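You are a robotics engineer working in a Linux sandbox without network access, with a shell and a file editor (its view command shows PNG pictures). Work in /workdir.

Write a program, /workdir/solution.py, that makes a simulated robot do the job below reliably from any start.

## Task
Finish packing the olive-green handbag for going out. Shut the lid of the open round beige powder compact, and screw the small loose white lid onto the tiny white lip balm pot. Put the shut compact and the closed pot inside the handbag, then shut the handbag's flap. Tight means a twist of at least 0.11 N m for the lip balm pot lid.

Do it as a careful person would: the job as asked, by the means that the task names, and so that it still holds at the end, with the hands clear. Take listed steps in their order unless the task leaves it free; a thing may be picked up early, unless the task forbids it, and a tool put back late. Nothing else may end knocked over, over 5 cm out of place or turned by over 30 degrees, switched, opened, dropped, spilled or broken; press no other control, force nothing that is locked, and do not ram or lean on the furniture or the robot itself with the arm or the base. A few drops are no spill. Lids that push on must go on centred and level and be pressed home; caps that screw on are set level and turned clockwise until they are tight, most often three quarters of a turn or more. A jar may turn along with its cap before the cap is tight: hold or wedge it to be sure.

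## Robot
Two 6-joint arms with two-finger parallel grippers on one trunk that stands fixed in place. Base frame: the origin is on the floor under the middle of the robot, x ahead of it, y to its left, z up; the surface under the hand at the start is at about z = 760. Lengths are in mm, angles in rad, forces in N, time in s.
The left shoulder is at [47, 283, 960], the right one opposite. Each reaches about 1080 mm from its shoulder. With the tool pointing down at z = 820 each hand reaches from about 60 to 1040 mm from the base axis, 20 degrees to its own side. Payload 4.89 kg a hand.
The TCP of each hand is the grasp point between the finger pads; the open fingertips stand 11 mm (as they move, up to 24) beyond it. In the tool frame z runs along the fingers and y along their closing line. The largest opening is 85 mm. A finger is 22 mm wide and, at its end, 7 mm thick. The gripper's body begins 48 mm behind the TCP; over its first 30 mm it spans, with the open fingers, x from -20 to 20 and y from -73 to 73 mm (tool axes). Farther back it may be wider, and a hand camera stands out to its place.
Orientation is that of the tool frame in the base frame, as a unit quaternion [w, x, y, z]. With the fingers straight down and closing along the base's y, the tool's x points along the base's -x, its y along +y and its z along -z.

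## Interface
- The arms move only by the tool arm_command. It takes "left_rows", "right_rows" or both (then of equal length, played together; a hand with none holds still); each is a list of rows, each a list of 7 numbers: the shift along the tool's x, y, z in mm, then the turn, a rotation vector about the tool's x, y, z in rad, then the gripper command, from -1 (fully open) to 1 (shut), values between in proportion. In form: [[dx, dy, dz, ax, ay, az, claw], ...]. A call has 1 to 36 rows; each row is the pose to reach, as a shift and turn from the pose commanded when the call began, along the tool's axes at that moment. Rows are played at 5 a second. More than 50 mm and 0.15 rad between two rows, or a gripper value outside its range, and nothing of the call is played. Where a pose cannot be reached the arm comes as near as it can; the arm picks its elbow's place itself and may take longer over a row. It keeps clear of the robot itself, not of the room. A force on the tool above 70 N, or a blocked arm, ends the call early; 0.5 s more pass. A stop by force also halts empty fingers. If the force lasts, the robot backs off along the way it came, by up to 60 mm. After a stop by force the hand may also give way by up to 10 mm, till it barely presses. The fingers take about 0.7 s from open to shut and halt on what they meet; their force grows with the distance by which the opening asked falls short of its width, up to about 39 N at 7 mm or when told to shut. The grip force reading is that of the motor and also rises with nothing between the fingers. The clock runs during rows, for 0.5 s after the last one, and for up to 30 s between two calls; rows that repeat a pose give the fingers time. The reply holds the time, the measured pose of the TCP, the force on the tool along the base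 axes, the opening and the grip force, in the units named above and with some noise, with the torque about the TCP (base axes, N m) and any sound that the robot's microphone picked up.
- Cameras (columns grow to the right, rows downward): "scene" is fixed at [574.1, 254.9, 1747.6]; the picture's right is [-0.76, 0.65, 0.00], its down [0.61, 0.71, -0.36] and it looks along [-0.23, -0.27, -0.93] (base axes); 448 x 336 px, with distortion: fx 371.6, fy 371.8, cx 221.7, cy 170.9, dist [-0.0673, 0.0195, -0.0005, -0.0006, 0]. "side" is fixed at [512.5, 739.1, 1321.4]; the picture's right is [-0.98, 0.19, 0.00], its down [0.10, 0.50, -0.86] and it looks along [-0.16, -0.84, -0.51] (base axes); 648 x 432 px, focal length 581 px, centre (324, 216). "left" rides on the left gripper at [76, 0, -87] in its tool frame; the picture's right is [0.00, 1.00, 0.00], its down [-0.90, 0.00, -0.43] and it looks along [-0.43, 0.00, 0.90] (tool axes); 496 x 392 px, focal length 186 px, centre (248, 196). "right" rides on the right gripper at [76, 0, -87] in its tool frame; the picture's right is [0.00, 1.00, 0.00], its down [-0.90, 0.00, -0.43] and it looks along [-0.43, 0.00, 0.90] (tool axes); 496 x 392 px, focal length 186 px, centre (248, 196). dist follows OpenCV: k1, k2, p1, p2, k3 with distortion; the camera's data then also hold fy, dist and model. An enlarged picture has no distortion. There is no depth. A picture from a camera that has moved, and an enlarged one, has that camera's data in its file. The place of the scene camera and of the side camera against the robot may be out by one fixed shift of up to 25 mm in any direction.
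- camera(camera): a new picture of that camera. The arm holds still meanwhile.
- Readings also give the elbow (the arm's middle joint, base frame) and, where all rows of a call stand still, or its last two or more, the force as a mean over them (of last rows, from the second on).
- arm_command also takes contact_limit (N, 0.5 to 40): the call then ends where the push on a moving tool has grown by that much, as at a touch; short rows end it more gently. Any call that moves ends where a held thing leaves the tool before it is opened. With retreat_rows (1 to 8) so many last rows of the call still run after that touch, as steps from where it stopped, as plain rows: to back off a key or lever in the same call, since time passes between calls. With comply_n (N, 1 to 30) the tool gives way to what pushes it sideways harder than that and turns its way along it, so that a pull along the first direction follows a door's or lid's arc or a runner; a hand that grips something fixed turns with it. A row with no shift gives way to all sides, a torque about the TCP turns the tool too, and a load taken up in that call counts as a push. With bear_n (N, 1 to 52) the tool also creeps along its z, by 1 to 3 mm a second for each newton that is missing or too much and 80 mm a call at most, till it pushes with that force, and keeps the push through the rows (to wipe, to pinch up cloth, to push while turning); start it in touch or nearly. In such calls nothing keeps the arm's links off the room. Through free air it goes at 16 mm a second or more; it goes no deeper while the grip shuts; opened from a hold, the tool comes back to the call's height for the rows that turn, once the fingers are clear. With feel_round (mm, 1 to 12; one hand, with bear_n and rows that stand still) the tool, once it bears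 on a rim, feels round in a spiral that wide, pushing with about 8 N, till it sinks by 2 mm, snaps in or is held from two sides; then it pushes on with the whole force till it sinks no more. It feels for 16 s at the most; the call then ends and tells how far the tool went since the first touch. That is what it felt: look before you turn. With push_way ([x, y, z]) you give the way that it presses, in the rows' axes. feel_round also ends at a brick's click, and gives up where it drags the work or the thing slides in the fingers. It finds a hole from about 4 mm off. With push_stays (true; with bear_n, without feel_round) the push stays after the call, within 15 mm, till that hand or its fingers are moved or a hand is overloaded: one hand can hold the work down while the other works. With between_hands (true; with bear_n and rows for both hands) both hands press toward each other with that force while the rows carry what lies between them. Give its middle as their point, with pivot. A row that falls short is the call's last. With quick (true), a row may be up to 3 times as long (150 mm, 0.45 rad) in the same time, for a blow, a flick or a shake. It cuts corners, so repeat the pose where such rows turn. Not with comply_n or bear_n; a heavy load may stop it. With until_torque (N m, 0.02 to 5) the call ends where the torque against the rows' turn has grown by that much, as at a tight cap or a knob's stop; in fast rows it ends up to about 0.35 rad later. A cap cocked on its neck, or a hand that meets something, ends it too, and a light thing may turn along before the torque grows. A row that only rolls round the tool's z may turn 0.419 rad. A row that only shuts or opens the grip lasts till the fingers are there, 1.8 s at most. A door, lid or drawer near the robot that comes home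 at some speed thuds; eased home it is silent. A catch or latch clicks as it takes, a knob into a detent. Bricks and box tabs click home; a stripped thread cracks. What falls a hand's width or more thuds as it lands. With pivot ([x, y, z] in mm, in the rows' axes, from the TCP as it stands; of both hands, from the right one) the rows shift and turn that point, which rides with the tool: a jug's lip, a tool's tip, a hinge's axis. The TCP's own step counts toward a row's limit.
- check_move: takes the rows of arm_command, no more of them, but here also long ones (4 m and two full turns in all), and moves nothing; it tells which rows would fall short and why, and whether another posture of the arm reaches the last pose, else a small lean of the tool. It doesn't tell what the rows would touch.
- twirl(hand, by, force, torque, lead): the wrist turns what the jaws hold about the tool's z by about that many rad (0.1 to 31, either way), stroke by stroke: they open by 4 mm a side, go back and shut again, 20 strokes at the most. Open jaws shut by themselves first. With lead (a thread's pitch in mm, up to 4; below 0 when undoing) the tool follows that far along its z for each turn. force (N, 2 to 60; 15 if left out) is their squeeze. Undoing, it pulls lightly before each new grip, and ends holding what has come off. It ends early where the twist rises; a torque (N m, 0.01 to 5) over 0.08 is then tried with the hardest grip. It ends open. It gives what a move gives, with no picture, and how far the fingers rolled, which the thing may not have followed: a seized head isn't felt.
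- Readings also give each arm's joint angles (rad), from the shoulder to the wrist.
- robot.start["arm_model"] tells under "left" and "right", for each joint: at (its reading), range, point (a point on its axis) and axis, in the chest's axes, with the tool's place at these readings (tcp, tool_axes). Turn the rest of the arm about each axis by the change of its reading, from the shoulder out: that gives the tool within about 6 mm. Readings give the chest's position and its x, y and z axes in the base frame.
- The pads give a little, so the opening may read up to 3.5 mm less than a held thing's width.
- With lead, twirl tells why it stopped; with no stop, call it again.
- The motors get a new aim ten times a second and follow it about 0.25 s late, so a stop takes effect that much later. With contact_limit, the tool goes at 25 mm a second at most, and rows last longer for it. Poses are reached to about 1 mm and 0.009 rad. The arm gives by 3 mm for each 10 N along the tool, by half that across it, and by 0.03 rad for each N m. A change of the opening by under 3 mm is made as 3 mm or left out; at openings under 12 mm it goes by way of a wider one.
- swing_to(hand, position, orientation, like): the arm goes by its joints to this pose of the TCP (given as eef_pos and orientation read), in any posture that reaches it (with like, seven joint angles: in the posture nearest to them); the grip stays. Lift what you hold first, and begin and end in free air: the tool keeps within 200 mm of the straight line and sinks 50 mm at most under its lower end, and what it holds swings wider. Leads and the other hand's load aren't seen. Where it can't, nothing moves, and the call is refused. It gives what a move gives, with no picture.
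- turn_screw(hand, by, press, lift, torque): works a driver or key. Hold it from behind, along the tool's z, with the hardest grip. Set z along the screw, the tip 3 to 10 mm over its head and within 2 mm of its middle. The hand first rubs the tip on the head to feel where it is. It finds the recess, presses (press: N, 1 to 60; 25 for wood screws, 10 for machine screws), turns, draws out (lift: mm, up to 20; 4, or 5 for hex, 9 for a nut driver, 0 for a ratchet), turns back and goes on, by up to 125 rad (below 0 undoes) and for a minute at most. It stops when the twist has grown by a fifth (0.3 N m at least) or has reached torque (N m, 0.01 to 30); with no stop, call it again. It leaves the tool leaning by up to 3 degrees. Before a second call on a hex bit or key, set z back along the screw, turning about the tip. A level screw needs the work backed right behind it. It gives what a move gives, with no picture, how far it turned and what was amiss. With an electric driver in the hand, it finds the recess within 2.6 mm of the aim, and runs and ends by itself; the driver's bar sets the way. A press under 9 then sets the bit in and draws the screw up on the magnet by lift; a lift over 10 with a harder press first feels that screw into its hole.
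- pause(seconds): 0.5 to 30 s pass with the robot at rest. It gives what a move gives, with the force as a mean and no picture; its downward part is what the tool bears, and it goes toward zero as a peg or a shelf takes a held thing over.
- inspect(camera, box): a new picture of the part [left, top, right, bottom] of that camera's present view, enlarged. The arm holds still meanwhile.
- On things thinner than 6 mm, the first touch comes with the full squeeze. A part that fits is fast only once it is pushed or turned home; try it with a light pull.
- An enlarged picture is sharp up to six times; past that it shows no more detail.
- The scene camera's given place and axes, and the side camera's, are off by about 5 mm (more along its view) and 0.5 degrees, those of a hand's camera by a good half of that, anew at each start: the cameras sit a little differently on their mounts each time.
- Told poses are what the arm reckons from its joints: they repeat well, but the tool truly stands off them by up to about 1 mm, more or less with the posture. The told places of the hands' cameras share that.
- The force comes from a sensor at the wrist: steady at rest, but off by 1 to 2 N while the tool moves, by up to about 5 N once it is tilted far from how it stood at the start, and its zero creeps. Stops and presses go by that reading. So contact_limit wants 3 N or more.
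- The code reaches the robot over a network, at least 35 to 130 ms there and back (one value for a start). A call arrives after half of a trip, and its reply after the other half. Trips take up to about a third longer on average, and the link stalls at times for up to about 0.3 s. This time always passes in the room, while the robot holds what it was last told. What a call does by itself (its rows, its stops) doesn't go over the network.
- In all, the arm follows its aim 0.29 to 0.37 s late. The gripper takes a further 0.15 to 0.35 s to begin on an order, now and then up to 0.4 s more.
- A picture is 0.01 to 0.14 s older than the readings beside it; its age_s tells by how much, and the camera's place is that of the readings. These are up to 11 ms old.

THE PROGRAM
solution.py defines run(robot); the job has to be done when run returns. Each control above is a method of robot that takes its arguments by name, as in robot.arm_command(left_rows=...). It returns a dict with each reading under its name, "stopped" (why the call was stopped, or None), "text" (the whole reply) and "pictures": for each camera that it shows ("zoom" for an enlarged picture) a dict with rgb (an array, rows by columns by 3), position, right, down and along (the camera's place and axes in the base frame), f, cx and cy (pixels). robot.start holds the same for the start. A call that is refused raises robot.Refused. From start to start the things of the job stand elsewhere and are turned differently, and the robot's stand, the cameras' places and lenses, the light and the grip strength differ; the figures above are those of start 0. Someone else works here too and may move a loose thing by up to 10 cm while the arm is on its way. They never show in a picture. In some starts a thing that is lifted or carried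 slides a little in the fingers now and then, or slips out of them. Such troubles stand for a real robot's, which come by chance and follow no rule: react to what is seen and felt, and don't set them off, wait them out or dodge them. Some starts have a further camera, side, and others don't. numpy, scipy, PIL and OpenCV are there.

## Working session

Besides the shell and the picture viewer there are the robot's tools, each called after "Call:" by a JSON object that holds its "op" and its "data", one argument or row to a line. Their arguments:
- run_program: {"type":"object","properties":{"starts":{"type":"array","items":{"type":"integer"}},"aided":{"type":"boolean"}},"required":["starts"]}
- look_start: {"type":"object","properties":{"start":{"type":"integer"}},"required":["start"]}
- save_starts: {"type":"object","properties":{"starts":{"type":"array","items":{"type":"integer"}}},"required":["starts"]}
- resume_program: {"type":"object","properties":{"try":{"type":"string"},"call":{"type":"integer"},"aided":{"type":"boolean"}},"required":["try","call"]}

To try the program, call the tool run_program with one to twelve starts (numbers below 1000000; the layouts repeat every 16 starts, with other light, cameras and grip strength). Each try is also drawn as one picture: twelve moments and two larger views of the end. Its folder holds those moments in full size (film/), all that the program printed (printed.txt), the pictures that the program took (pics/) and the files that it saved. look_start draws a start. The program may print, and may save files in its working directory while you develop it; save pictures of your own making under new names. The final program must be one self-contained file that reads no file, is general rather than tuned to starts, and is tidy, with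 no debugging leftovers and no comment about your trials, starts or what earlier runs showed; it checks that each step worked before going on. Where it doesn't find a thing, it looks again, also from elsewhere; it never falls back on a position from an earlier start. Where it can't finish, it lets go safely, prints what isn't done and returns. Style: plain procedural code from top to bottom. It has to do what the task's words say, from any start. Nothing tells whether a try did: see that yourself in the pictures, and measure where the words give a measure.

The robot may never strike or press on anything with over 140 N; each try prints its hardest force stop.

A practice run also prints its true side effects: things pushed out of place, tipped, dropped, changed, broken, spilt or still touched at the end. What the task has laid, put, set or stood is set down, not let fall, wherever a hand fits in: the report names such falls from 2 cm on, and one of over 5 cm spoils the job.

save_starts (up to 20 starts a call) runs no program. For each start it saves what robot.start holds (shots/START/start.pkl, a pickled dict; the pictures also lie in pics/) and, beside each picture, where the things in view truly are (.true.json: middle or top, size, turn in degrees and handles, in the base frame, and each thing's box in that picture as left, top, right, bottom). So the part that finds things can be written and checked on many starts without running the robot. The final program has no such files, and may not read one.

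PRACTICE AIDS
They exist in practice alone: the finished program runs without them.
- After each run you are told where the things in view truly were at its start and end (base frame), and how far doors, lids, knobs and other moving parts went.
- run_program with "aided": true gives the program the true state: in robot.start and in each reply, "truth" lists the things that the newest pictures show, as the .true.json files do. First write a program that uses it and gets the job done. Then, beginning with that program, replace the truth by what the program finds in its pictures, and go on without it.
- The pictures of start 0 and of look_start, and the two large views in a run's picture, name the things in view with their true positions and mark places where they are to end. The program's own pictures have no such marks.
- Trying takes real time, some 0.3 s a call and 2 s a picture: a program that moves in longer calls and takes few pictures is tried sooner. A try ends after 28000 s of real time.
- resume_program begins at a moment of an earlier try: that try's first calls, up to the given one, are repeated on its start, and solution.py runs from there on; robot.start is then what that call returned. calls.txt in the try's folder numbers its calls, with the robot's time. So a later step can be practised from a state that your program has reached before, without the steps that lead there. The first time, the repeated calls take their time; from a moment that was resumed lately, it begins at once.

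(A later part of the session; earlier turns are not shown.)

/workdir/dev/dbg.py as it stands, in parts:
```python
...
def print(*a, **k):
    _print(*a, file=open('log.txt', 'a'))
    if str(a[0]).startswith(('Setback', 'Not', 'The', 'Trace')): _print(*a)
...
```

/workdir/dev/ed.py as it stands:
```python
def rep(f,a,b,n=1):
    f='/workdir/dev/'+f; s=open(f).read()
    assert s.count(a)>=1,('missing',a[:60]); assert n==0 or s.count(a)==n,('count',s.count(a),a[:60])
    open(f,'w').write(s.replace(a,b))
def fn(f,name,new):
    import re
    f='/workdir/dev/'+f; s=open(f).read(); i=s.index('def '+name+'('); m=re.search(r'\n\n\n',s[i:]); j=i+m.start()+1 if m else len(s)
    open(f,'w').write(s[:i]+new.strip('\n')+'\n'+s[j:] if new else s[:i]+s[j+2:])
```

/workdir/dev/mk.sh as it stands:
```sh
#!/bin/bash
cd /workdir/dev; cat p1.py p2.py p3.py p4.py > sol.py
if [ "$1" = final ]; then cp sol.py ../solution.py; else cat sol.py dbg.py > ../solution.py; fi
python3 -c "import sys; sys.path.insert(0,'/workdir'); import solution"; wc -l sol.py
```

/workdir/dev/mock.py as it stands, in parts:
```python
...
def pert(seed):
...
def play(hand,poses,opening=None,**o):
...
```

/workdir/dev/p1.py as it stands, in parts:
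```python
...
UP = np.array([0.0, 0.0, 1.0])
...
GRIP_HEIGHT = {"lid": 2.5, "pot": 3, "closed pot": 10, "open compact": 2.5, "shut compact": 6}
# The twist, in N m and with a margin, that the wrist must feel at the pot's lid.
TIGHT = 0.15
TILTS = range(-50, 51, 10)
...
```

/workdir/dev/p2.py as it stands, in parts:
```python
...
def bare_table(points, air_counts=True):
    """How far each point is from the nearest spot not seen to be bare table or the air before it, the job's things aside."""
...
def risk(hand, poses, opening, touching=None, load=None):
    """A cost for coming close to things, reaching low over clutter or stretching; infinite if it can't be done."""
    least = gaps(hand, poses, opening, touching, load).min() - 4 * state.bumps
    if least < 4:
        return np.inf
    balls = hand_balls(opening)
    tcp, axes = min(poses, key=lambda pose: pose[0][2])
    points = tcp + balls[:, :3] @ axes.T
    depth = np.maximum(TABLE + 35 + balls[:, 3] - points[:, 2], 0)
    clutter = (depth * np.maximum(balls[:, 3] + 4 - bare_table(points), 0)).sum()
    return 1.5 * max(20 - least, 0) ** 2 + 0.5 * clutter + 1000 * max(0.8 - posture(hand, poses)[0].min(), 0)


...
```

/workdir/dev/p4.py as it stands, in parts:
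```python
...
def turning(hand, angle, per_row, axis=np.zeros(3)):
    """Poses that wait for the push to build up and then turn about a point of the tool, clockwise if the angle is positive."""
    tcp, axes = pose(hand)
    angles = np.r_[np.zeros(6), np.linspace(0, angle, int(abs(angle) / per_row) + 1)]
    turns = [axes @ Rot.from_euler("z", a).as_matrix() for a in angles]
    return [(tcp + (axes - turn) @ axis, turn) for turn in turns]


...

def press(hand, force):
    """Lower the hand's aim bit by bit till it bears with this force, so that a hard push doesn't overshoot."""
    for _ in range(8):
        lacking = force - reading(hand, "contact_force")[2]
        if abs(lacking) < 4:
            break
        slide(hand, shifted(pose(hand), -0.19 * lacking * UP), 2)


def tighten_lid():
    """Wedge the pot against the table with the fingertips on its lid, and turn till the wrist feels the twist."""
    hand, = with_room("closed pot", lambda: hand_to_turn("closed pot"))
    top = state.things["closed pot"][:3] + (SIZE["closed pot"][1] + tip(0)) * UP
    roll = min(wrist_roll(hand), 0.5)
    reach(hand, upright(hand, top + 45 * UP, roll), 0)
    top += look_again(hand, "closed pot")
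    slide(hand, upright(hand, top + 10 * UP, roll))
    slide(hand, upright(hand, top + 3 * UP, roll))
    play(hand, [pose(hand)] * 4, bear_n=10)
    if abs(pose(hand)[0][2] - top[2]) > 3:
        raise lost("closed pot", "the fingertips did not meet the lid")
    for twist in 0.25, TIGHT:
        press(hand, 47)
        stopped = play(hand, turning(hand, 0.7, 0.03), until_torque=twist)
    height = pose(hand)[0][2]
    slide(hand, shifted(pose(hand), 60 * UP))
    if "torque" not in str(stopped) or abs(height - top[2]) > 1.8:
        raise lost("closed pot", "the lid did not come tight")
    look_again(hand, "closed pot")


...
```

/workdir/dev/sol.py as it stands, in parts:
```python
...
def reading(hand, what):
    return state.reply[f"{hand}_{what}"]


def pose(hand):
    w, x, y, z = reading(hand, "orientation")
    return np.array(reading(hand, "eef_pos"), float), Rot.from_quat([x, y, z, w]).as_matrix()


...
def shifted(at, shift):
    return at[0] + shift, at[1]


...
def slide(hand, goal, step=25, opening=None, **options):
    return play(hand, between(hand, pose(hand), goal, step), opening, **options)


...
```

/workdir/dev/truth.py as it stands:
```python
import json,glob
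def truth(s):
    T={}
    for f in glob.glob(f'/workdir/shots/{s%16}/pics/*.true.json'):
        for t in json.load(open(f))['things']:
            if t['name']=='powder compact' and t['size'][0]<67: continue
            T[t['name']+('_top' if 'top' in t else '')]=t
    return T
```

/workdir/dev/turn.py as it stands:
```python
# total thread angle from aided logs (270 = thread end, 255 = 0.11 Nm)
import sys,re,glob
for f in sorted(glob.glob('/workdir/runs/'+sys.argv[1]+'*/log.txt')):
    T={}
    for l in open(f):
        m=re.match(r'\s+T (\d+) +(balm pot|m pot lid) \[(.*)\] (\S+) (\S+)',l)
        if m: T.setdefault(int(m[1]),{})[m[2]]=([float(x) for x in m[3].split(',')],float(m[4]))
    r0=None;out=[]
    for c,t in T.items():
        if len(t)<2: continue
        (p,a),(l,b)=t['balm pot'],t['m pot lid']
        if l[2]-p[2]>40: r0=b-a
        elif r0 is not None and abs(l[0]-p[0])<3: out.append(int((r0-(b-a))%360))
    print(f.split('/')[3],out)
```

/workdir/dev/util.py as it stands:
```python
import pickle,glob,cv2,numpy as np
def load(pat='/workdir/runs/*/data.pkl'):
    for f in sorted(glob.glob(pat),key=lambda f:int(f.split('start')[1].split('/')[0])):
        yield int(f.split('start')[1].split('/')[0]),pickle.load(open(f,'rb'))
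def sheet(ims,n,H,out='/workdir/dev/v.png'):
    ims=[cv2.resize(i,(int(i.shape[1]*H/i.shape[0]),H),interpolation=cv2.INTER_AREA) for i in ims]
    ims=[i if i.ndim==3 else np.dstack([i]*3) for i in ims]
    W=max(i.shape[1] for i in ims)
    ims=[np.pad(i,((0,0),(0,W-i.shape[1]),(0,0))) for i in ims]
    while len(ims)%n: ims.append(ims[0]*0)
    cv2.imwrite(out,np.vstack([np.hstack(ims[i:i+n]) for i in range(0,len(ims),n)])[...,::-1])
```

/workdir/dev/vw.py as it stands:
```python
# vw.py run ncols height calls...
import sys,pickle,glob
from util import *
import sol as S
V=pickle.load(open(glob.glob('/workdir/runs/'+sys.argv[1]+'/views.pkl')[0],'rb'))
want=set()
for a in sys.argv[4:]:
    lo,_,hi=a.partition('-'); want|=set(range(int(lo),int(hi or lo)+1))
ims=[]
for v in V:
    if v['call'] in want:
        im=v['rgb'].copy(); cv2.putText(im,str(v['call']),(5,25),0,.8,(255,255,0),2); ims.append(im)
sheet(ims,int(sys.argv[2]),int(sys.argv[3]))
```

```bash
cd /workdir/dev; python3 turn.py 042; cat mp.txt; for d in ../runs/042_*; do echo -n "${d: -2}: "; sed -n '/===== tighten/,/===== pack_c/p' $d/log.txt | sed -n "/bear_n/,\$p" | grep '^#' | sed -E "s/.*F \[[-0-9.]+, [-0-9.]+, ([-0-9.]+)\] Mz ([-0-9.]+) o [0-9.]+ (stopped in row ([0-9]+) \([a-z ]+\): the (.{6}))?.*/\1 \4\5;/" | tr '\n' ' '; echo; done; grep -B9 "met something" ../runs/042_start88/log.txt | sed -E "s/ +/ /g" | cut -c1-160; grep -B4 -A22 "slipped" ../runs/042_start81/log.txt | grep -v "fit.bag\|mpact lid\|m pot lid" | sed -E "s/ +/ /g" | cut -c1-160
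```

```text
042_start81 [249, 249, 264, 264, 264, 264, 264]
042_start86 [248, 248, 259, 259, 259, 259, 259]
042_start87 [249, 249, 263, 263, 263, 263, 263, 264, 264]
042_start88 [247, 247, 263, 263, 263, 263, 263, 263, 263]
042_start91 [248, 248, 265, 265, 265, 265, 265]
042_start93 [248, 248, 263, 263, 263, 263, 263, 263, 263]
11 right t7 cpu16 SETBACK: NO HAND GETS AT THE OPEN COMPACTx8 NOT DONE: SHUTTING THE COMPACT
63 left t252 cpu23 open compact:l40>(550,-230,-3) pot:r50>(390,-310,-3) lid:l40x5 SETBACK: NO CLEAR WAY FOR THE LEFT HANDx5 lid:r50>(610,-30,-3) lid:l0>(390,-310,14) shut compact:l0>(320,65,23) closed pot:l0>(397,73,7)
81: 8.3 ; 22.8 ; 32.8 ; 37.0 ; 40.7 ; 43.1 ; 42.9 ; 45.1 ; 3.2 10torque; 0.1 ; 
86: 10.3 ; 24.4 ; 48.0 ; 32.5 ; 51.0 ; 47.2 ; 2.9 10torque; -0.6 ; 
87: 10.5 ; 27.0 ; 37.4 ; 40.4 ; 45.2 ; 45.1 ; 4.4 11torque; 0.1 ; 
88: 9.6 ; 25.6 ; 34.9 ; 39.3 ; 41.6 ; 43.7 ; 42.7 ; 45.1 ; 6.2 10torque; -0.6 ; 
91: 10.0 ; 19.4 ; 3.6 5force ; 28.1 ; 37.2 ; 42.7 ; 45.7 ; 45.1 ; 3.4 10torque; -0.3 ; 
93: 9.5 ; 24.2 ; 33.0 ; 39.3 ; 41.6 ; 43.5 ; 41.8 ; 44.9 ; 3.2 10torque; 0.0 ; 
 T 31 balm pot [644.0, -204.0, 771.0] -82.0 0
 rec pot ((0.56 [ 643.3 -203.7 760. 0. 0. ]))
 look_closely (right pot [ 644.4 -204.2 760. 0. 0. ] 0.30) -> [ 643.3 -203.7 760. 0. 0. ] 0.1s
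#32 t50 r 6 {'contact_limit': 8} ([ 643.4 -204. 794.9] R(yaw-141 tilt0)) F [-0.7, 1.2, 1.4] Mz 0.02 o 42.5 stopped in row 7 (right hand): the force on the tool 
#33 t52 r 3 ([ 643.3 -204.3 856.8] R(yaw-141 tilt0)) F [-0.5, 0.2, -0.6] Mz 0.0 o 42.5 
 T 34 mpact lid [587.0, -78.0, 777.0] None None
 T 34 balm pot [644.0, -204.0, 771.0] -82.0 0
 rec pot ((0.56 [ 643.3 -203.9 760. 0. 0. ]))
 look_closely (right pot [ 643.3 -203.7 760. 0. 0. ] 0.30) -> [ 643.3 -203.9 760. 0. 0. ] 0.1s
Setback: the hand met something on the way to the pot
#92 t201 l 1 ([ 354.2 -228.7 794.2] R(yaw-157 tilt0)) F [0.0, -0.5, 0.6] Mz 0.0 o 42.3 
#93 t203 l 3 ([ 354.2 -228.7 794.1] R(yaw-157 tilt0)) F [0.9, -0.8, 3.3] Mz 0.01 o 26.7 
#94 t205 l 5 ([ 354. -228.9 864.1] R(yaw-157 tilt0)) F [-0.1, -0.7, -0.6] Mz -0.04 o 26.7 
#95 t207 l 19 ([ 511.4 -150.2 970.3] R(yaw-141 tilt0)) F [0.5, 0.4, 0.5] Mz -0.03 o 0.0 stopped in row 7 (left hand): the held thing left the tool; the commande
Setback: the closed pot slipped out of the fingers
#96 t211 l 11 ([ 412.6 42.5 1199.9] R(yaw-120 tilt0)) F [0.9, -0.4, -0.4] Mz -0.03 o 0.0 
 T 97 balm pot [461.0, -143.0, 774.0] 164.0 90
 T 98 balm pot [461.0, -143.0, 774.0] 164.0 90
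#99 t214 l 8 ([ 424.1 70.3 1200.4] R(yaw-149 tilt0)) F [0.2, -0.9, 0.9] Mz -0.02 o 0.0 
 T 100 balm pot [461.0, -143.0, 774.0] 164.0 90
 rec closed pot ((0.22 [553.4 39.7 766. 322.6 90. ]))
#101 t219 l 12 ([ 444.8 -111.9 1199.6] R(yaw149 tilt0)) F [0.3, -0.3, 0.4] Mz -0.01 o 0.0 
 T 102 balm pot [461.0, -143.0, 774.0] 164.0 90
 T 103 balm pot [461.0, -143.0, 774.0] 164.0 90
 rec closed pot ((0.67 [ 462. -139.1 760. 343.6 90. ]))
 look_closely (left closed pot [ 469.3 -141.5 760. 343.2 90. ] 0.45) -> [ 462. -139.1 760. 343.6 90. ] 0.1s
 plan_packing (load[ 0. 0. 34.] -1) -> (-4.55 left -1 ([484. 130.7 964. ] R(yaw-124 tilt1)) ([522. 101.7 802.9] R(yaw-124 tilt1))) 0.8s
 plan_pick (closed pot (left) (0) 1.86) -> None 0.0s
```

```bash
cd /workdir/dev; grep "T .*balm pot" ../runs/042_start86/log.txt | sed -E "s/ +/ /g" | uniq -f2 | tail -7;  grep "T .*balm pot" ../runs/042_start93/log.txt | sed -E "s/ +/ /g" | uniq -f2 | tail -7; sed -n '/===== screw/,/#32/p' ../runs/042_start88/log.txt | grep -v " T " | sed -E "s/ +/ /g" | cut -c1-150; grep -A14 "met something" ../runs/042_start88/log.txt | grep -v " T "| sed -E "s/ +/ /g" | cut -c1-150; python3 vw.py 042_start88 2 360 31 34
```

```text
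 T 1 balm pot [528.0, -270.0, 771.0] -161.0 0
 T 57 balm pot [529.0, -269.0, 771.0] 132.0 0
 T 71 balm pot [533.0, -268.0, 771.0] 102.0 0
 T 94 balm pot [583.0, 200.0, 938.0] 133.0 7
 T 1 balm pot [455.0, -76.0, 771.0] 177.0 0
 T 45 balm pot [456.0, -77.0, 771.0] 110.0 0
 T 61 balm pot [460.0, -80.0, 771.0] 84.0 0
 T 84 balm pot [709.0, 165.0, 938.0] 114.0 1
===== screw_lid_on {'bag': '[436.5 118.2 760. 281.3 150. ]', 'pot': '[ 644.4 -204.2 760. 0. 0. ]', 'lid': '[410.5 -39.9 760. 0. 0. ]', 'shut compact':
 hand_to_turn (pot) -> None 0.0s
 plan_pick (pot view range(-50, 51, 10)) -> (right R(yaw-141 tilt0)) 0.0s
#29 t44 r 3 ([588.6 -64.3 871.4] R(yaw-116 tilt0)) F [-0.2, 0.0, 0.1] Mz 0.0 o 42.5 
#30 t46 r 7 ([ 645.1 -203.8 857. ] R(yaw-141 tilt0)) F [-0.3, 0.4, 0.1] Mz 0.01 o 42.5 
 rec pot ((0.56 [ 643.3 -203.7 760. 0. 0. ]))
 look_closely (right pot [ 644.4 -204.2 760. 0. 0. ] 0.30) -> [ 643.3 -203.7 760. 0. 0. ] 0.1s
#32 t50 r 6 {'contact_limit': 8} ([ 643.4 -204. 794.9] R(yaw-141 tilt0)) F [-0.7, 1.2, 1.4] Mz 0.02 o 42.5 stopped in row 7 (right hand): the force on
Setback: the hand met something on the way to the pot
#35 t56 r 14 ([ 395.4 42.6 1198.8] R(yaw-90 tilt0)) F [0.3, 0.1, -0.2] Mz 0.0 o 42.5 
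 fit_bag (view [0. 0.]) -> (0.57 [436.6 118.6 760. 280.8 150. ]) 0.2s
 fit bag [436.6 118.6 760. 280.8 150. ] (0.61 [436. 117.9 760. 281.2 150. ])
 hand_to_turn (pot) -> None 0.0s
 plan_pick (pot view range(-50, 51, 10)) -> (right R(yaw-152 tilt0)) 0.0s
#38 t60 r 14 ([ 644. -205.7 858.5] R(yaw-152 tilt0)) F [-0.4, 0.6, 0.2] Mz 0.02 o 42.5 
```

View /workdir/dev/v.png

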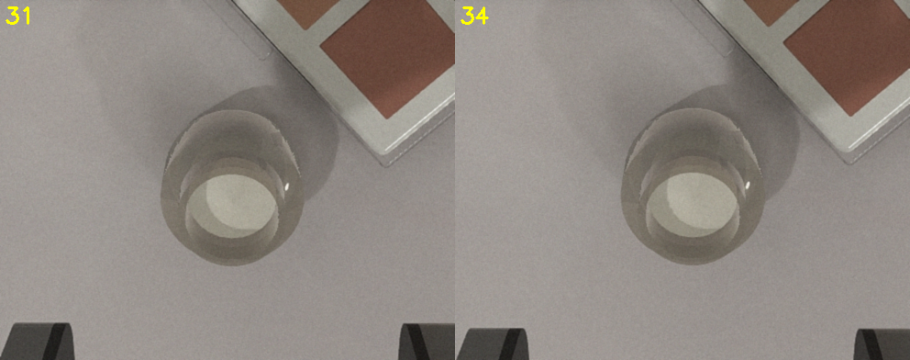

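```bash
cd /workdir/dev; python3 - <<'E'
from ed import *
fn('p4.py','press','''
def press(hand, force):
    """Lower the hand's aim bit by bit till it bears with this force, so that a hard push doesn't overshoot."""
    for _ in range(14):
        lacking = force - reading(hand, "contact_force")[2]
        if lacking < 0:
            break
        slide(hand, shifted(pose(hand), -min(0.7 + 0.12 * lacking, 3) * UP))
''')
rep('p4.py','''    for twist in 0.25, TIGHT:
        press(hand, 47)''','''    for twist in 0.25, 0.25, TIGHT:
        press(hand, 46)''')
rep('p2.py','balls[:, 3] + 4 - bare_table(points)','balls[:, 3] + 10 - bare_table(points)')
rep('p2.py','0.5 * clutter','0.3 * clutter')
E
./mk.sh; cat mp.txt; cat > t.py <<'E'
import sys; sys.argv=['','p1-0']
exec(open('mock.py').read())
np.set_printoptions(precision=1,suppress=True)
for s in 11,63: print({k:np.r_[v[:2],np.degrees(v[3])] for k,v in pert(s).items()})
E
python3 t.py
```

```text
1154 sol.py
11 right t7 cpu16 SETBACK: NO HAND GETS AT THE OPEN COMPACTx8 NOT DONE: SHUTTING THE COMPACT
63 left t252 cpu23 open compact:l40>(550,-230,-3) pot:r50>(390,-310,-3) lid:l40x5 SETBACK: NO CLEAR WAY FOR THE LEFT HANDx5 lid:r50>(610,-30,-3) lid:l0>(390,-310,14) shut compact:l0>(320,65,23) closed pot:l0>(397,73,7)
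{'bag': array([526., 161.,  81.]), 'open compact': array([386.4,  80.5, 169. ]), 'pot': array([ 361.1, -233.2,    0. ]), 'lid': array([353.2, -19.5,   0. ])}
{'bag': array([360.,  59., 175.]), 'open compact': array([ 441. , -104.6,  106.5]), 'pot': array([332.5, -50.6,   0. ]), 'lid': array([279.2, -26.7,   0. ])}
```

```bash
cd /workdir/dev; cat > t.py <<'E'
import sys; sys.argv=['','p11-11']
import sol
sol.TILTS=range(-70,71,10)
exec(open('mock.py').read())
E
python3 t.py; cmp sol.py <(cat p1.py p2.py p3.py p4.py); tail -3 ../solution.py
```

```text
11 right t7 cpu18 SETBACK: NO HAND GETS AT THE OPEN COMPACTx8 NOT DONE: SHUTTING THE COMPACT, SCREWING THE LID ON, TIGHTENING THE LID, PACKING THE COMPACT, PACKING THE POT, SHUTTING THE FLAP
    try: _run(_R(robot))
    except Exception: print(_tb.format_exc())
    _pk.dump(_V, open('views.pkl', 'wb')); cv2.imwrite('bare.png', state.bare[::-1, ::-1] * 255)
```

Call:
{"op": "run_program", "data": {
  "starts": [86,91,168,175],
  "aided": true
}}

```text
start 86: the program ran to its end; ended at 287 s after 121 calls; force stops 0; side effects: none; picture: runs/043_start86/film.png
truly, at the start (base frame, mm): beige compact lid middle [284.0, -269.0, 804.0], turned to 100.1 degrees (shut 0.0, open 120.0); lip balm pot middle [528.0, -270.0, 771.0], turned -161.0 degrees; olive handbag top [564.0, 156.0, 766.0], turned 81.0 degrees; powder compact middle [310.0, -234.0, 766.0], turned 143.0 degrees; olive handbag flap middle [463.0, 172.0, 951.0], turned to 150.0 degrees (shut 0.0, open 150.0); olive handbag middle [564.0, 156.0, 830.0], turned 81.0 degrees
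truly, at the end (base frame, mm): beige compact lid middle [560.0, 126.0, 783.0], turned to -0.0 degrees (shut 0.0, open 120.0); lip balm pot middle [568.0, 191.0, 777.0], turned 111.0 degrees; powder compact middle [560.0, 126.0, 772.0], turned 155.0 degrees; olive handbag flap middle [586.0, 153.0, 888.0], turned to -0.0 degrees (shut 0.0, open 150.0)
truly, parts that move: beige compact lid turns from 0 (shut) to 120 (open) degrees: 100.1 at the start, -0 to 100.2 on the way, -0 at the end; olive handbag flap turns from 0 (shut) to 150 (open) degrees: 150 at the start, -0 to 150 on the way, -0 at the end; nude eyeshadow palette lid turns from 0 (shut) to 120 (open) degrees: -0 at the start, -0 to -0 on the way, -0 at the end; binder clip lever turns from 0 (shut) to 41 (open) degrees: -0 at the start, -0 to -0 on the way, -0 at the end; pink compact lid turns from 0 (shut) to 120 (open) degrees: -0 at the start, -0 to -0 on the way, -0 at the end; rose eyeshadow palette lid turns from 0 (shut) to 120 (open) degrees: -0 at the start, -0 to -0 on the way, -0 at the end; kitchen scale tare button slides from 0 (shut) to 2 (open) mm: -0 at the start, -0 to -0 on the way, -0 at the end; water spray bottle trigger turns from 0 (shut) to 20 (open) degrees: -0 at the start, -0 to -0 on the way, -0 at the end
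The handbag is packed and shut.

start 91: the program ran to its end; ended at 385 s after 168 calls; force stops 0; side effects: none; picture: runs/043_start91/film.png
truly, at the start (base frame, mm): beige compact lid middle [325.0, -12.0, 804.0], turned to 100.1 degrees (shut 0.0, open 120.0); lip balm pot middle [313.0, -242.0, 771.0], turned 12.0 degrees; olive handbag top [526.0, 161.0, 766.0], turned 81.0 degrees; powder compact middle [338.0, 30.0, 766.0], turned 162.0 degrees; olive handbag flap middle [425.0, 177.0, 951.0], turned to 150.0 degrees (shut 0.0, open 150.0); olive handbag middle [526.0, 161.0, 830.0], turned 81.0 degrees; index card middle [565.0, 340.0, 760.0], turned -180.0 degrees; kitchen scale tare button middle [524.0, 455.0, 779.0], slid to -0.0 (shut 0.0, open 2.0)
truly, at the end (base frame, mm): beige compact lid middle [524.0, 130.0, 783.0], turned to -0.0 degrees (shut 0.0, open 120.0); lip balm pot middle [537.0, 191.0, 777.0], turned -73.0 degrees; olive handbag top [526.0, 161.0, 766.0], turned 81.0 degrees; powder compact middle [524.0, 130.0, 772.0], turned -114.0 degrees; olive handbag flap middle [548.0, 158.0, 888.0], turned to -0.0 degrees (shut 0.0, open 150.0)
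truly, parts that move: beige compact lid turns from 0 (shut) to 120 (open) degrees: 100.1 at the start, -0 to 100.2 on the way, -0 at the end; olive handbag flap turns from 0 (shut) to 150 (open) degrees: 150 at the start, -0 to 150 on the way, -0 at the end; kitchen scale tare button slides from 0 (shut) to 2 (open) mm: -0 at the start, -0 to -0 on the way, -0 at the end; nude eyeshadow palette lid turns from 0 (shut) to 120 (open) degrees: -0 at the start, -0 to -0 on the way, -0 at the end; binder clip lever turns from 0 (shut) to 41 (open) degrees: -0 at the start, -0 to -0 on the way, -0 at the end; rose eyeshadow palette lid turns from 0 (shut) to 120 (open) degrees: -0 at the start, -0 to -0 on the way, -0 at the end; pink compact lid turns from 0 (shut) to 120 (open) degrees: -0 at the start, -0 to -0 on the way, -0 at the end
Setback: the open compact is not where it was
Setback: the shut compact is not where it was
Setback: the shut compact slipped out of the fingers
Setback: the shut compact slipped out of the fingers
The handbag is packed and shut.

start 168: the program ran to its end; ended at 295 s after 125 calls; force stops 0; side effects: none; picture: runs/043_start168/film.png
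truly, at the start (base frame, mm): beige compact lid middle [578.0, -121.0, 804.0], turned to 100.1 degrees (shut 0.0, open 120.0); lip balm pot middle [644.0, -204.0, 771.0], turned -82.0 degrees; olive handbag top [437.0, 118.0, 766.0], turned -79.0 degrees; powder compact middle [587.0, -78.0, 766.0], turned 168.0 degrees; olive handbag flap middle [537.0, 138.0, 951.0], turned to 150.0 degrees (shut 0.0, open 150.0); olive handbag middle [437.0, 118.0, 830.0], turned -79.0 degrees
truly, at the end (base frame, mm): beige compact lid middle [432.0, 151.0, 783.0], turned to -0.0 degrees (shut 0.0, open 120.0); lip balm pot middle [424.0, 85.0, 777.0], turned -178.0 degrees; olive handbag top [437.0, 118.0, 766.0], turned -79.0 degrees; powder compact middle [432.0, 151.0, 772.0], turned -158.0 degrees; olive handbag flap middle [416.0, 114.0, 888.0], turned to -0.0 degrees (shut 0.0, open 150.0)
truly, parts that move: beige compact lid turns from 0 (shut) to 120 (open) degrees: 100.1 at the start, -0 to 100.1 on the way, -0 at the end; olive handbag flap turns from 0 (shut) to 150 (open) degrees: 150 at the start, -0 to 150 on the way, -0 at the end; nude eyeshadow palette lid turns from 0 (shut) to 120 (open) degrees: -0 at the start, -0 to -0 on the way, -0 at the end; binder clip lever turns from 0 (shut) to 41 (open) degrees: -0 at the start, -0 to -0 on the way, -0 at the end; rose eyeshadow palette lid turns from 0 (shut) to 120 (open) degrees: -0 at the start, -0 to -0 on the way, -0 at the end; pink compact lid turns from 0 (shut) to 120 (open) degrees: -0 at the start, -0 to -0 on the way, -0 at the end; kitchen scale tare button slides from 0 (shut) to 2 (open) mm: -0 at the start, -0 to -0 on the way, -0 at the end
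Setback: the lid slipped out of the fingers
The handbag is packed and shut.

start 175: the program ran to its end; ended at 354 s after 156 calls; force stops 0; side effects: none; picture: runs/043_start175/film.png
truly, at the start (base frame, mm): beige compact lid middle [459.0, -130.0, 804.0], turned to 100.1 degrees (shut 0.0, open 120.0); lip balm pot middle [371.0, -93.0, 771.0], turned 21.0 degrees; olive handbag top [360.0, 59.0, 766.0], turned 175.0 degrees; powder compact middle [493.0, -103.0, 766.0], turned 129.0 degrees; olive handbag flap middle [352.0, -43.0, 951.0], turned to 150.0 degrees (shut 0.0, open 150.0); olive handbag middle [360.0, 59.0, 830.0], turned 175.0 degrees; nude eyeshadow palette lid middle [610.0, -240.0, 771.0], turned to -0.0 degrees (shut 0.0, open 120.0); nude eyeshadow palette middle [610.0, -240.0, 764.0], turned -98.0 degrees; highlighter box middle [590.0, -130.0, 764.0], turned -48.0 degrees
truly, at the end (base frame, mm): beige compact lid middle [328.0, 66.0, 783.0], turned to -0.0 degrees (shut 0.0, open 120.0); lip balm pot middle [398.0, 74.0, 777.0], turned -100.0 degrees; olive handbag top [360.0, 59.0, 766.0], turned 175.0 degrees; powder compact middle [328.0, 66.0, 772.0], turned 113.0 degrees; olive handbag flap middle [362.0, 81.0, 888.0], turned to -0.0 degrees (shut 0.0, open 150.0)
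truly, parts that move: beige compact lid turns from 0 (shut) to 120 (open) degrees: 100.1 at the start, -0 to 100.2 on the way, -0 at the end; olive handbag flap turns from 0 (shut) to 150 (open) degrees: 150 at the start, -0 to 150 on the way, -0 at the end; nude eyeshadow palette lid turns from 0 (shut) to 120 (open) degrees: -0 at the start, -0 to -0 on the way, -0 at the end; binder clip lever turns from 0 (shut) to 41 (open) degrees: -0 at the start, -0 to -0 on the way, -0 at the end; rose eyeshadow palette lid turns from 0 (shut) to 120 (open) degrees: -0 at the start, -0 to -0 on the way, -0 at the end; pink compact lid turns from 0 (shut) to 120 (open) degrees: -0 at the start, -0 to -0 on the way, -0 at the end; kitchen scale tare button slides from 0 (shut) to 2 (open) mm: -0 at the start, -0 to -0 on the way, -0 at the end
Setback: the pot is not where it was
The handbag is packed and shut.
```

```bash
cd /workdir/dev; python3 turn.py 043; for d in ../runs/043_*; do echo -n "${d##*t}: "; sed -n '/===== tighten/,/===== pack_c/p' $d/log.txt | sed -n "/bear_n/,\$p" | grep '^#' | sed -E "s/.*F \[[-0-9.]+, [-0-9.]+, ([-0-9.]+)\] Mz ([-0-9.]+) o [0-9.]+ (stopped in row ([0-9]+) \([a-z ]+\): the (.{6}))?.*/\1 \4\5;/" | tr '\n' ' '; echo; done; grep -B8 -A16 "slipped" ../runs/043_start168/log.txt | grep -v "fit.bag\|mpact lid\|balm pot" | sed -E "s/ +/ /g" | cut -c1-150; echo; cat ../runs/0[234]*/log.txt | grep slipped | sort | uniq -c; ls ../runs/0[234]*/log.txt | wc -l; grep -h -B1 slipped ../runs/0[234]*/log.txt | grep '^#' | sed -E "s/ +/ /g; s/\[ /[/; s/ R\(.*stopped in/ /" | cut -c1-52 | paste - - -
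```

```text
043_start168 [247, 247, 270, 270, 270, 270, 270, 270, 270]
043_start175 [247, 247, 270, 270, 270, 270, 270, 270, 270]
043_start86 [249, 249, 271, 271, 271, 271, 271]
043_start91 [247, 247, 269, 269, 269, 269, 269, 269, 269, 269, 269, 269, 269]
168: 9.5 ; 16.3 ; 23.1 ; 25.8 ; 29.8 ; 47.8 ; 40.3 ; 42.9 ; 45.1 ; 48.4 ; 47.8 ; 5.2 10torque; -0.4 ; 
175: 10.3 ; 14.1 ; 20.0 ; 26.2 ; 31.7 ; 36.1 ; 39.7 ; 41.8 ; 43.8 ; 47.5 ; 44.3 ; 45.4 ; 58.0 ; 4.6 26torque; 10.4 ; 14.6 ; 20.3 ; 26.4 ; 32.0 ; 36.0 ; 39.5 ; 41.4 ; 44.9 ; 44.6 ; 46.8 ; 5.4 10torque; -0.4 ; 
86: 9.9 ; 16.9 ; 21.5 ; 29.0 ; 36.5 ; 39.2 ; 44.1 ; 46.7 ; 45.6 ; 45.8 ; 47.8 ; 4.4 28torque; 8.8 ; 13.8 ; 23.9 ; 31.1 ; 36.0 ; 40.8 ; 43.0 ; 45.2 ; 47.7 ; 4.8 10torque; -0.3 ; 
91: 10.6 ; 15.7 ; 22.0 ; 35.7 ; 42.3 ; 43.1 ; 42.8 ; 47.4 ; 46.9 ; 5.0 29torque; 11.2 ; 21.6 ; 32.0 ; 49.3 ; 4.8 10torque; -0.6 ; 
 rec lid ((0.52 [410.5 -40.1 760. 0. 0. ]))
 look_closely (right lid [410.6 -40. 760. 0. 0. ] 0.45) -> [410.5 -40.1 760. 0. 0. ] 0.1s
#45 t80 r 6 {'contact_limit': 8} ([408.1 -41.7 788.1] R(yaw32 tilt20)) F [-0.2, 0.0, 0.5] Mz 0.02 o 41.4 
#46 t81 r 1 ([406.8 -42.5 788.4] R(yaw32 tilt19)) F [-0.3, 0.3, 0.5] Mz 0.0 o 41.4 
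#47 t84 r 3 ([406.8 -42.5 788.4] R(yaw32 tilt19)) F [0.1, 0.5, 0.5] Mz 0.0 o 27.0 
#48 t86 r 5 ([390.9 -53.3 855.1] R(yaw32 tilt20)) F [0.6, 0.8, -0.5] Mz -0.02 o 27.0 
 plan_pick (lid (right) (0) -2.80) -> (right R(yaw-177 tilt0)) 0.0s
#49 t87 r 5 ([ 405.7 -132.4 847.5] R(yaw32 tilt20)) F [0.6, 0.8, -0.4] Mz -0.02 o 0.0 stopped in row 5 (right hand): the held thing left the tool; the
Setback: the lid slipped out of the fingers
#50 t92 r 17 ([ 340.1 -619.6 1230.2] R(yaw-58 tilt0)) F [-0.2, 0.6, 0.2] Mz -0.01 o 0.0 
#51 t96 l 15 ([ 472.3 118. 1199. ] R(yaw0 tilt0)) F [-0.2, -0.5, 0.7] Mz 0.01 o 85.1 
#54 t99 l 8 ([ 470.7 -94.1 1200.2] R(yaw29 tilt0)) F [0.3, -0.1, 0.4] Mz 0.0 o 85.1 
 T 55 m pot lid [401.0, -87.0, 765.0] 99.0 0
 T 56 m pot lid [401.0, -87.0, 765.0] 99.0 0
 rec lid ((0.85 [400.6 -87.4 760. 0. 0. ]))

      5 Setback: the closed pot slipped out of the fingers
      1 Setback: the lid slipped out of the fingers
      1 Setback: the open compact slipped out of the fingers
      1 Setback: the pot slipped out of the fingers
     13 Setback: the shut compact slipped out of the fingers
79
#40 t61 r 5 ([369.4 -89.7 847.5]  row 5 (right hand)	#78 t171 r 15 ([460.7 166.3 925.9]  row 8 (right han	#101 t215 r 14 ([405.3 231.8 944.3]  row 9 (right ha
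#66 t166 l 2 ([470.1 -193.6 808.4]  row 4 (left hand	#61 t129 r 5 ([361.5 -297.1 852.9]  row 7 (right han	#95 t193 r 5 ([443. -91.3 849.2]  row 5 (right hand)
#97 t196 l 17 ([462.2 152. 969.1]  row 11 (left hand	#83 t175 r 12 ([539.2 21.9 951.7]  row 8 (right hand	#27 t38 r 5 ([309.9 -233.7 846.1]  row 5 (right hand
#153 t323 r 5 ([651.2 -272.3 863.6]  row 7 (right ha	#62 t126 l 5 ([489.4 -172.4 852.2]  row 7 (left hand	#108 t231 l 5 ([449.9 -90.6 853. ]  row 6 (left hand
#116 t286 l 5 ([392.1 -316. 863.4]  row 7 (left hand	#62 t135 l 5 ([407.9 -174.7 853. ]  row 7 (left hand	#87 t185 l 17 ([570.3 -108.6 905.4]  row 6 (left han
#75 t159 r 13 ([430.4 104. 957.3]  row 9 (right hand	#91 t193 r 7 ([469.2 -131.9 844.5]  row 8 (right han	#95 t207 l 19 ([511.4 -150.2 970.3]  row 7 (left han
#49 t87 r 5 ([405.7 -132.4 847.5]  row 5 (right hand	#108 t224 r 5 ([413.5 -33. 853.5]  row 7 (right hand	#126 t271 r 12 ([505.2 36.7 958.3]  row 8 (right han
```

```bash
cd /workdir/dev; python3 - <<'E'
from ed import *
rep('p4.py','''    for twist in 0.25, 0.25, TIGHT:
        press(hand, 46)
        stopped = play(hand, turning(hand, 0.7, 0.03), until_torque=twist)
''','''    for twist in TWISTS:
        press(hand, 46)
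        tight = "torque" in str(play(hand, turning(hand, 0.7, 0.03), until_torque=twist))
        if tight:
            break
''')
rep('p4.py','if "torque" not in str(stopped) or','if not tight or')
rep('p1.py','''# The twist, in N m and with a margin, that the wrist must feel at the pot's lid.
TIGHT = 0.15''','''# The twist in N m that ends each stroke on the pot's lid; even the least is well over what counts as tight.
TWISTS = 0.22, 0.22, 0.15''')
E
./mk.sh
```

```text
1156 sol.py
```

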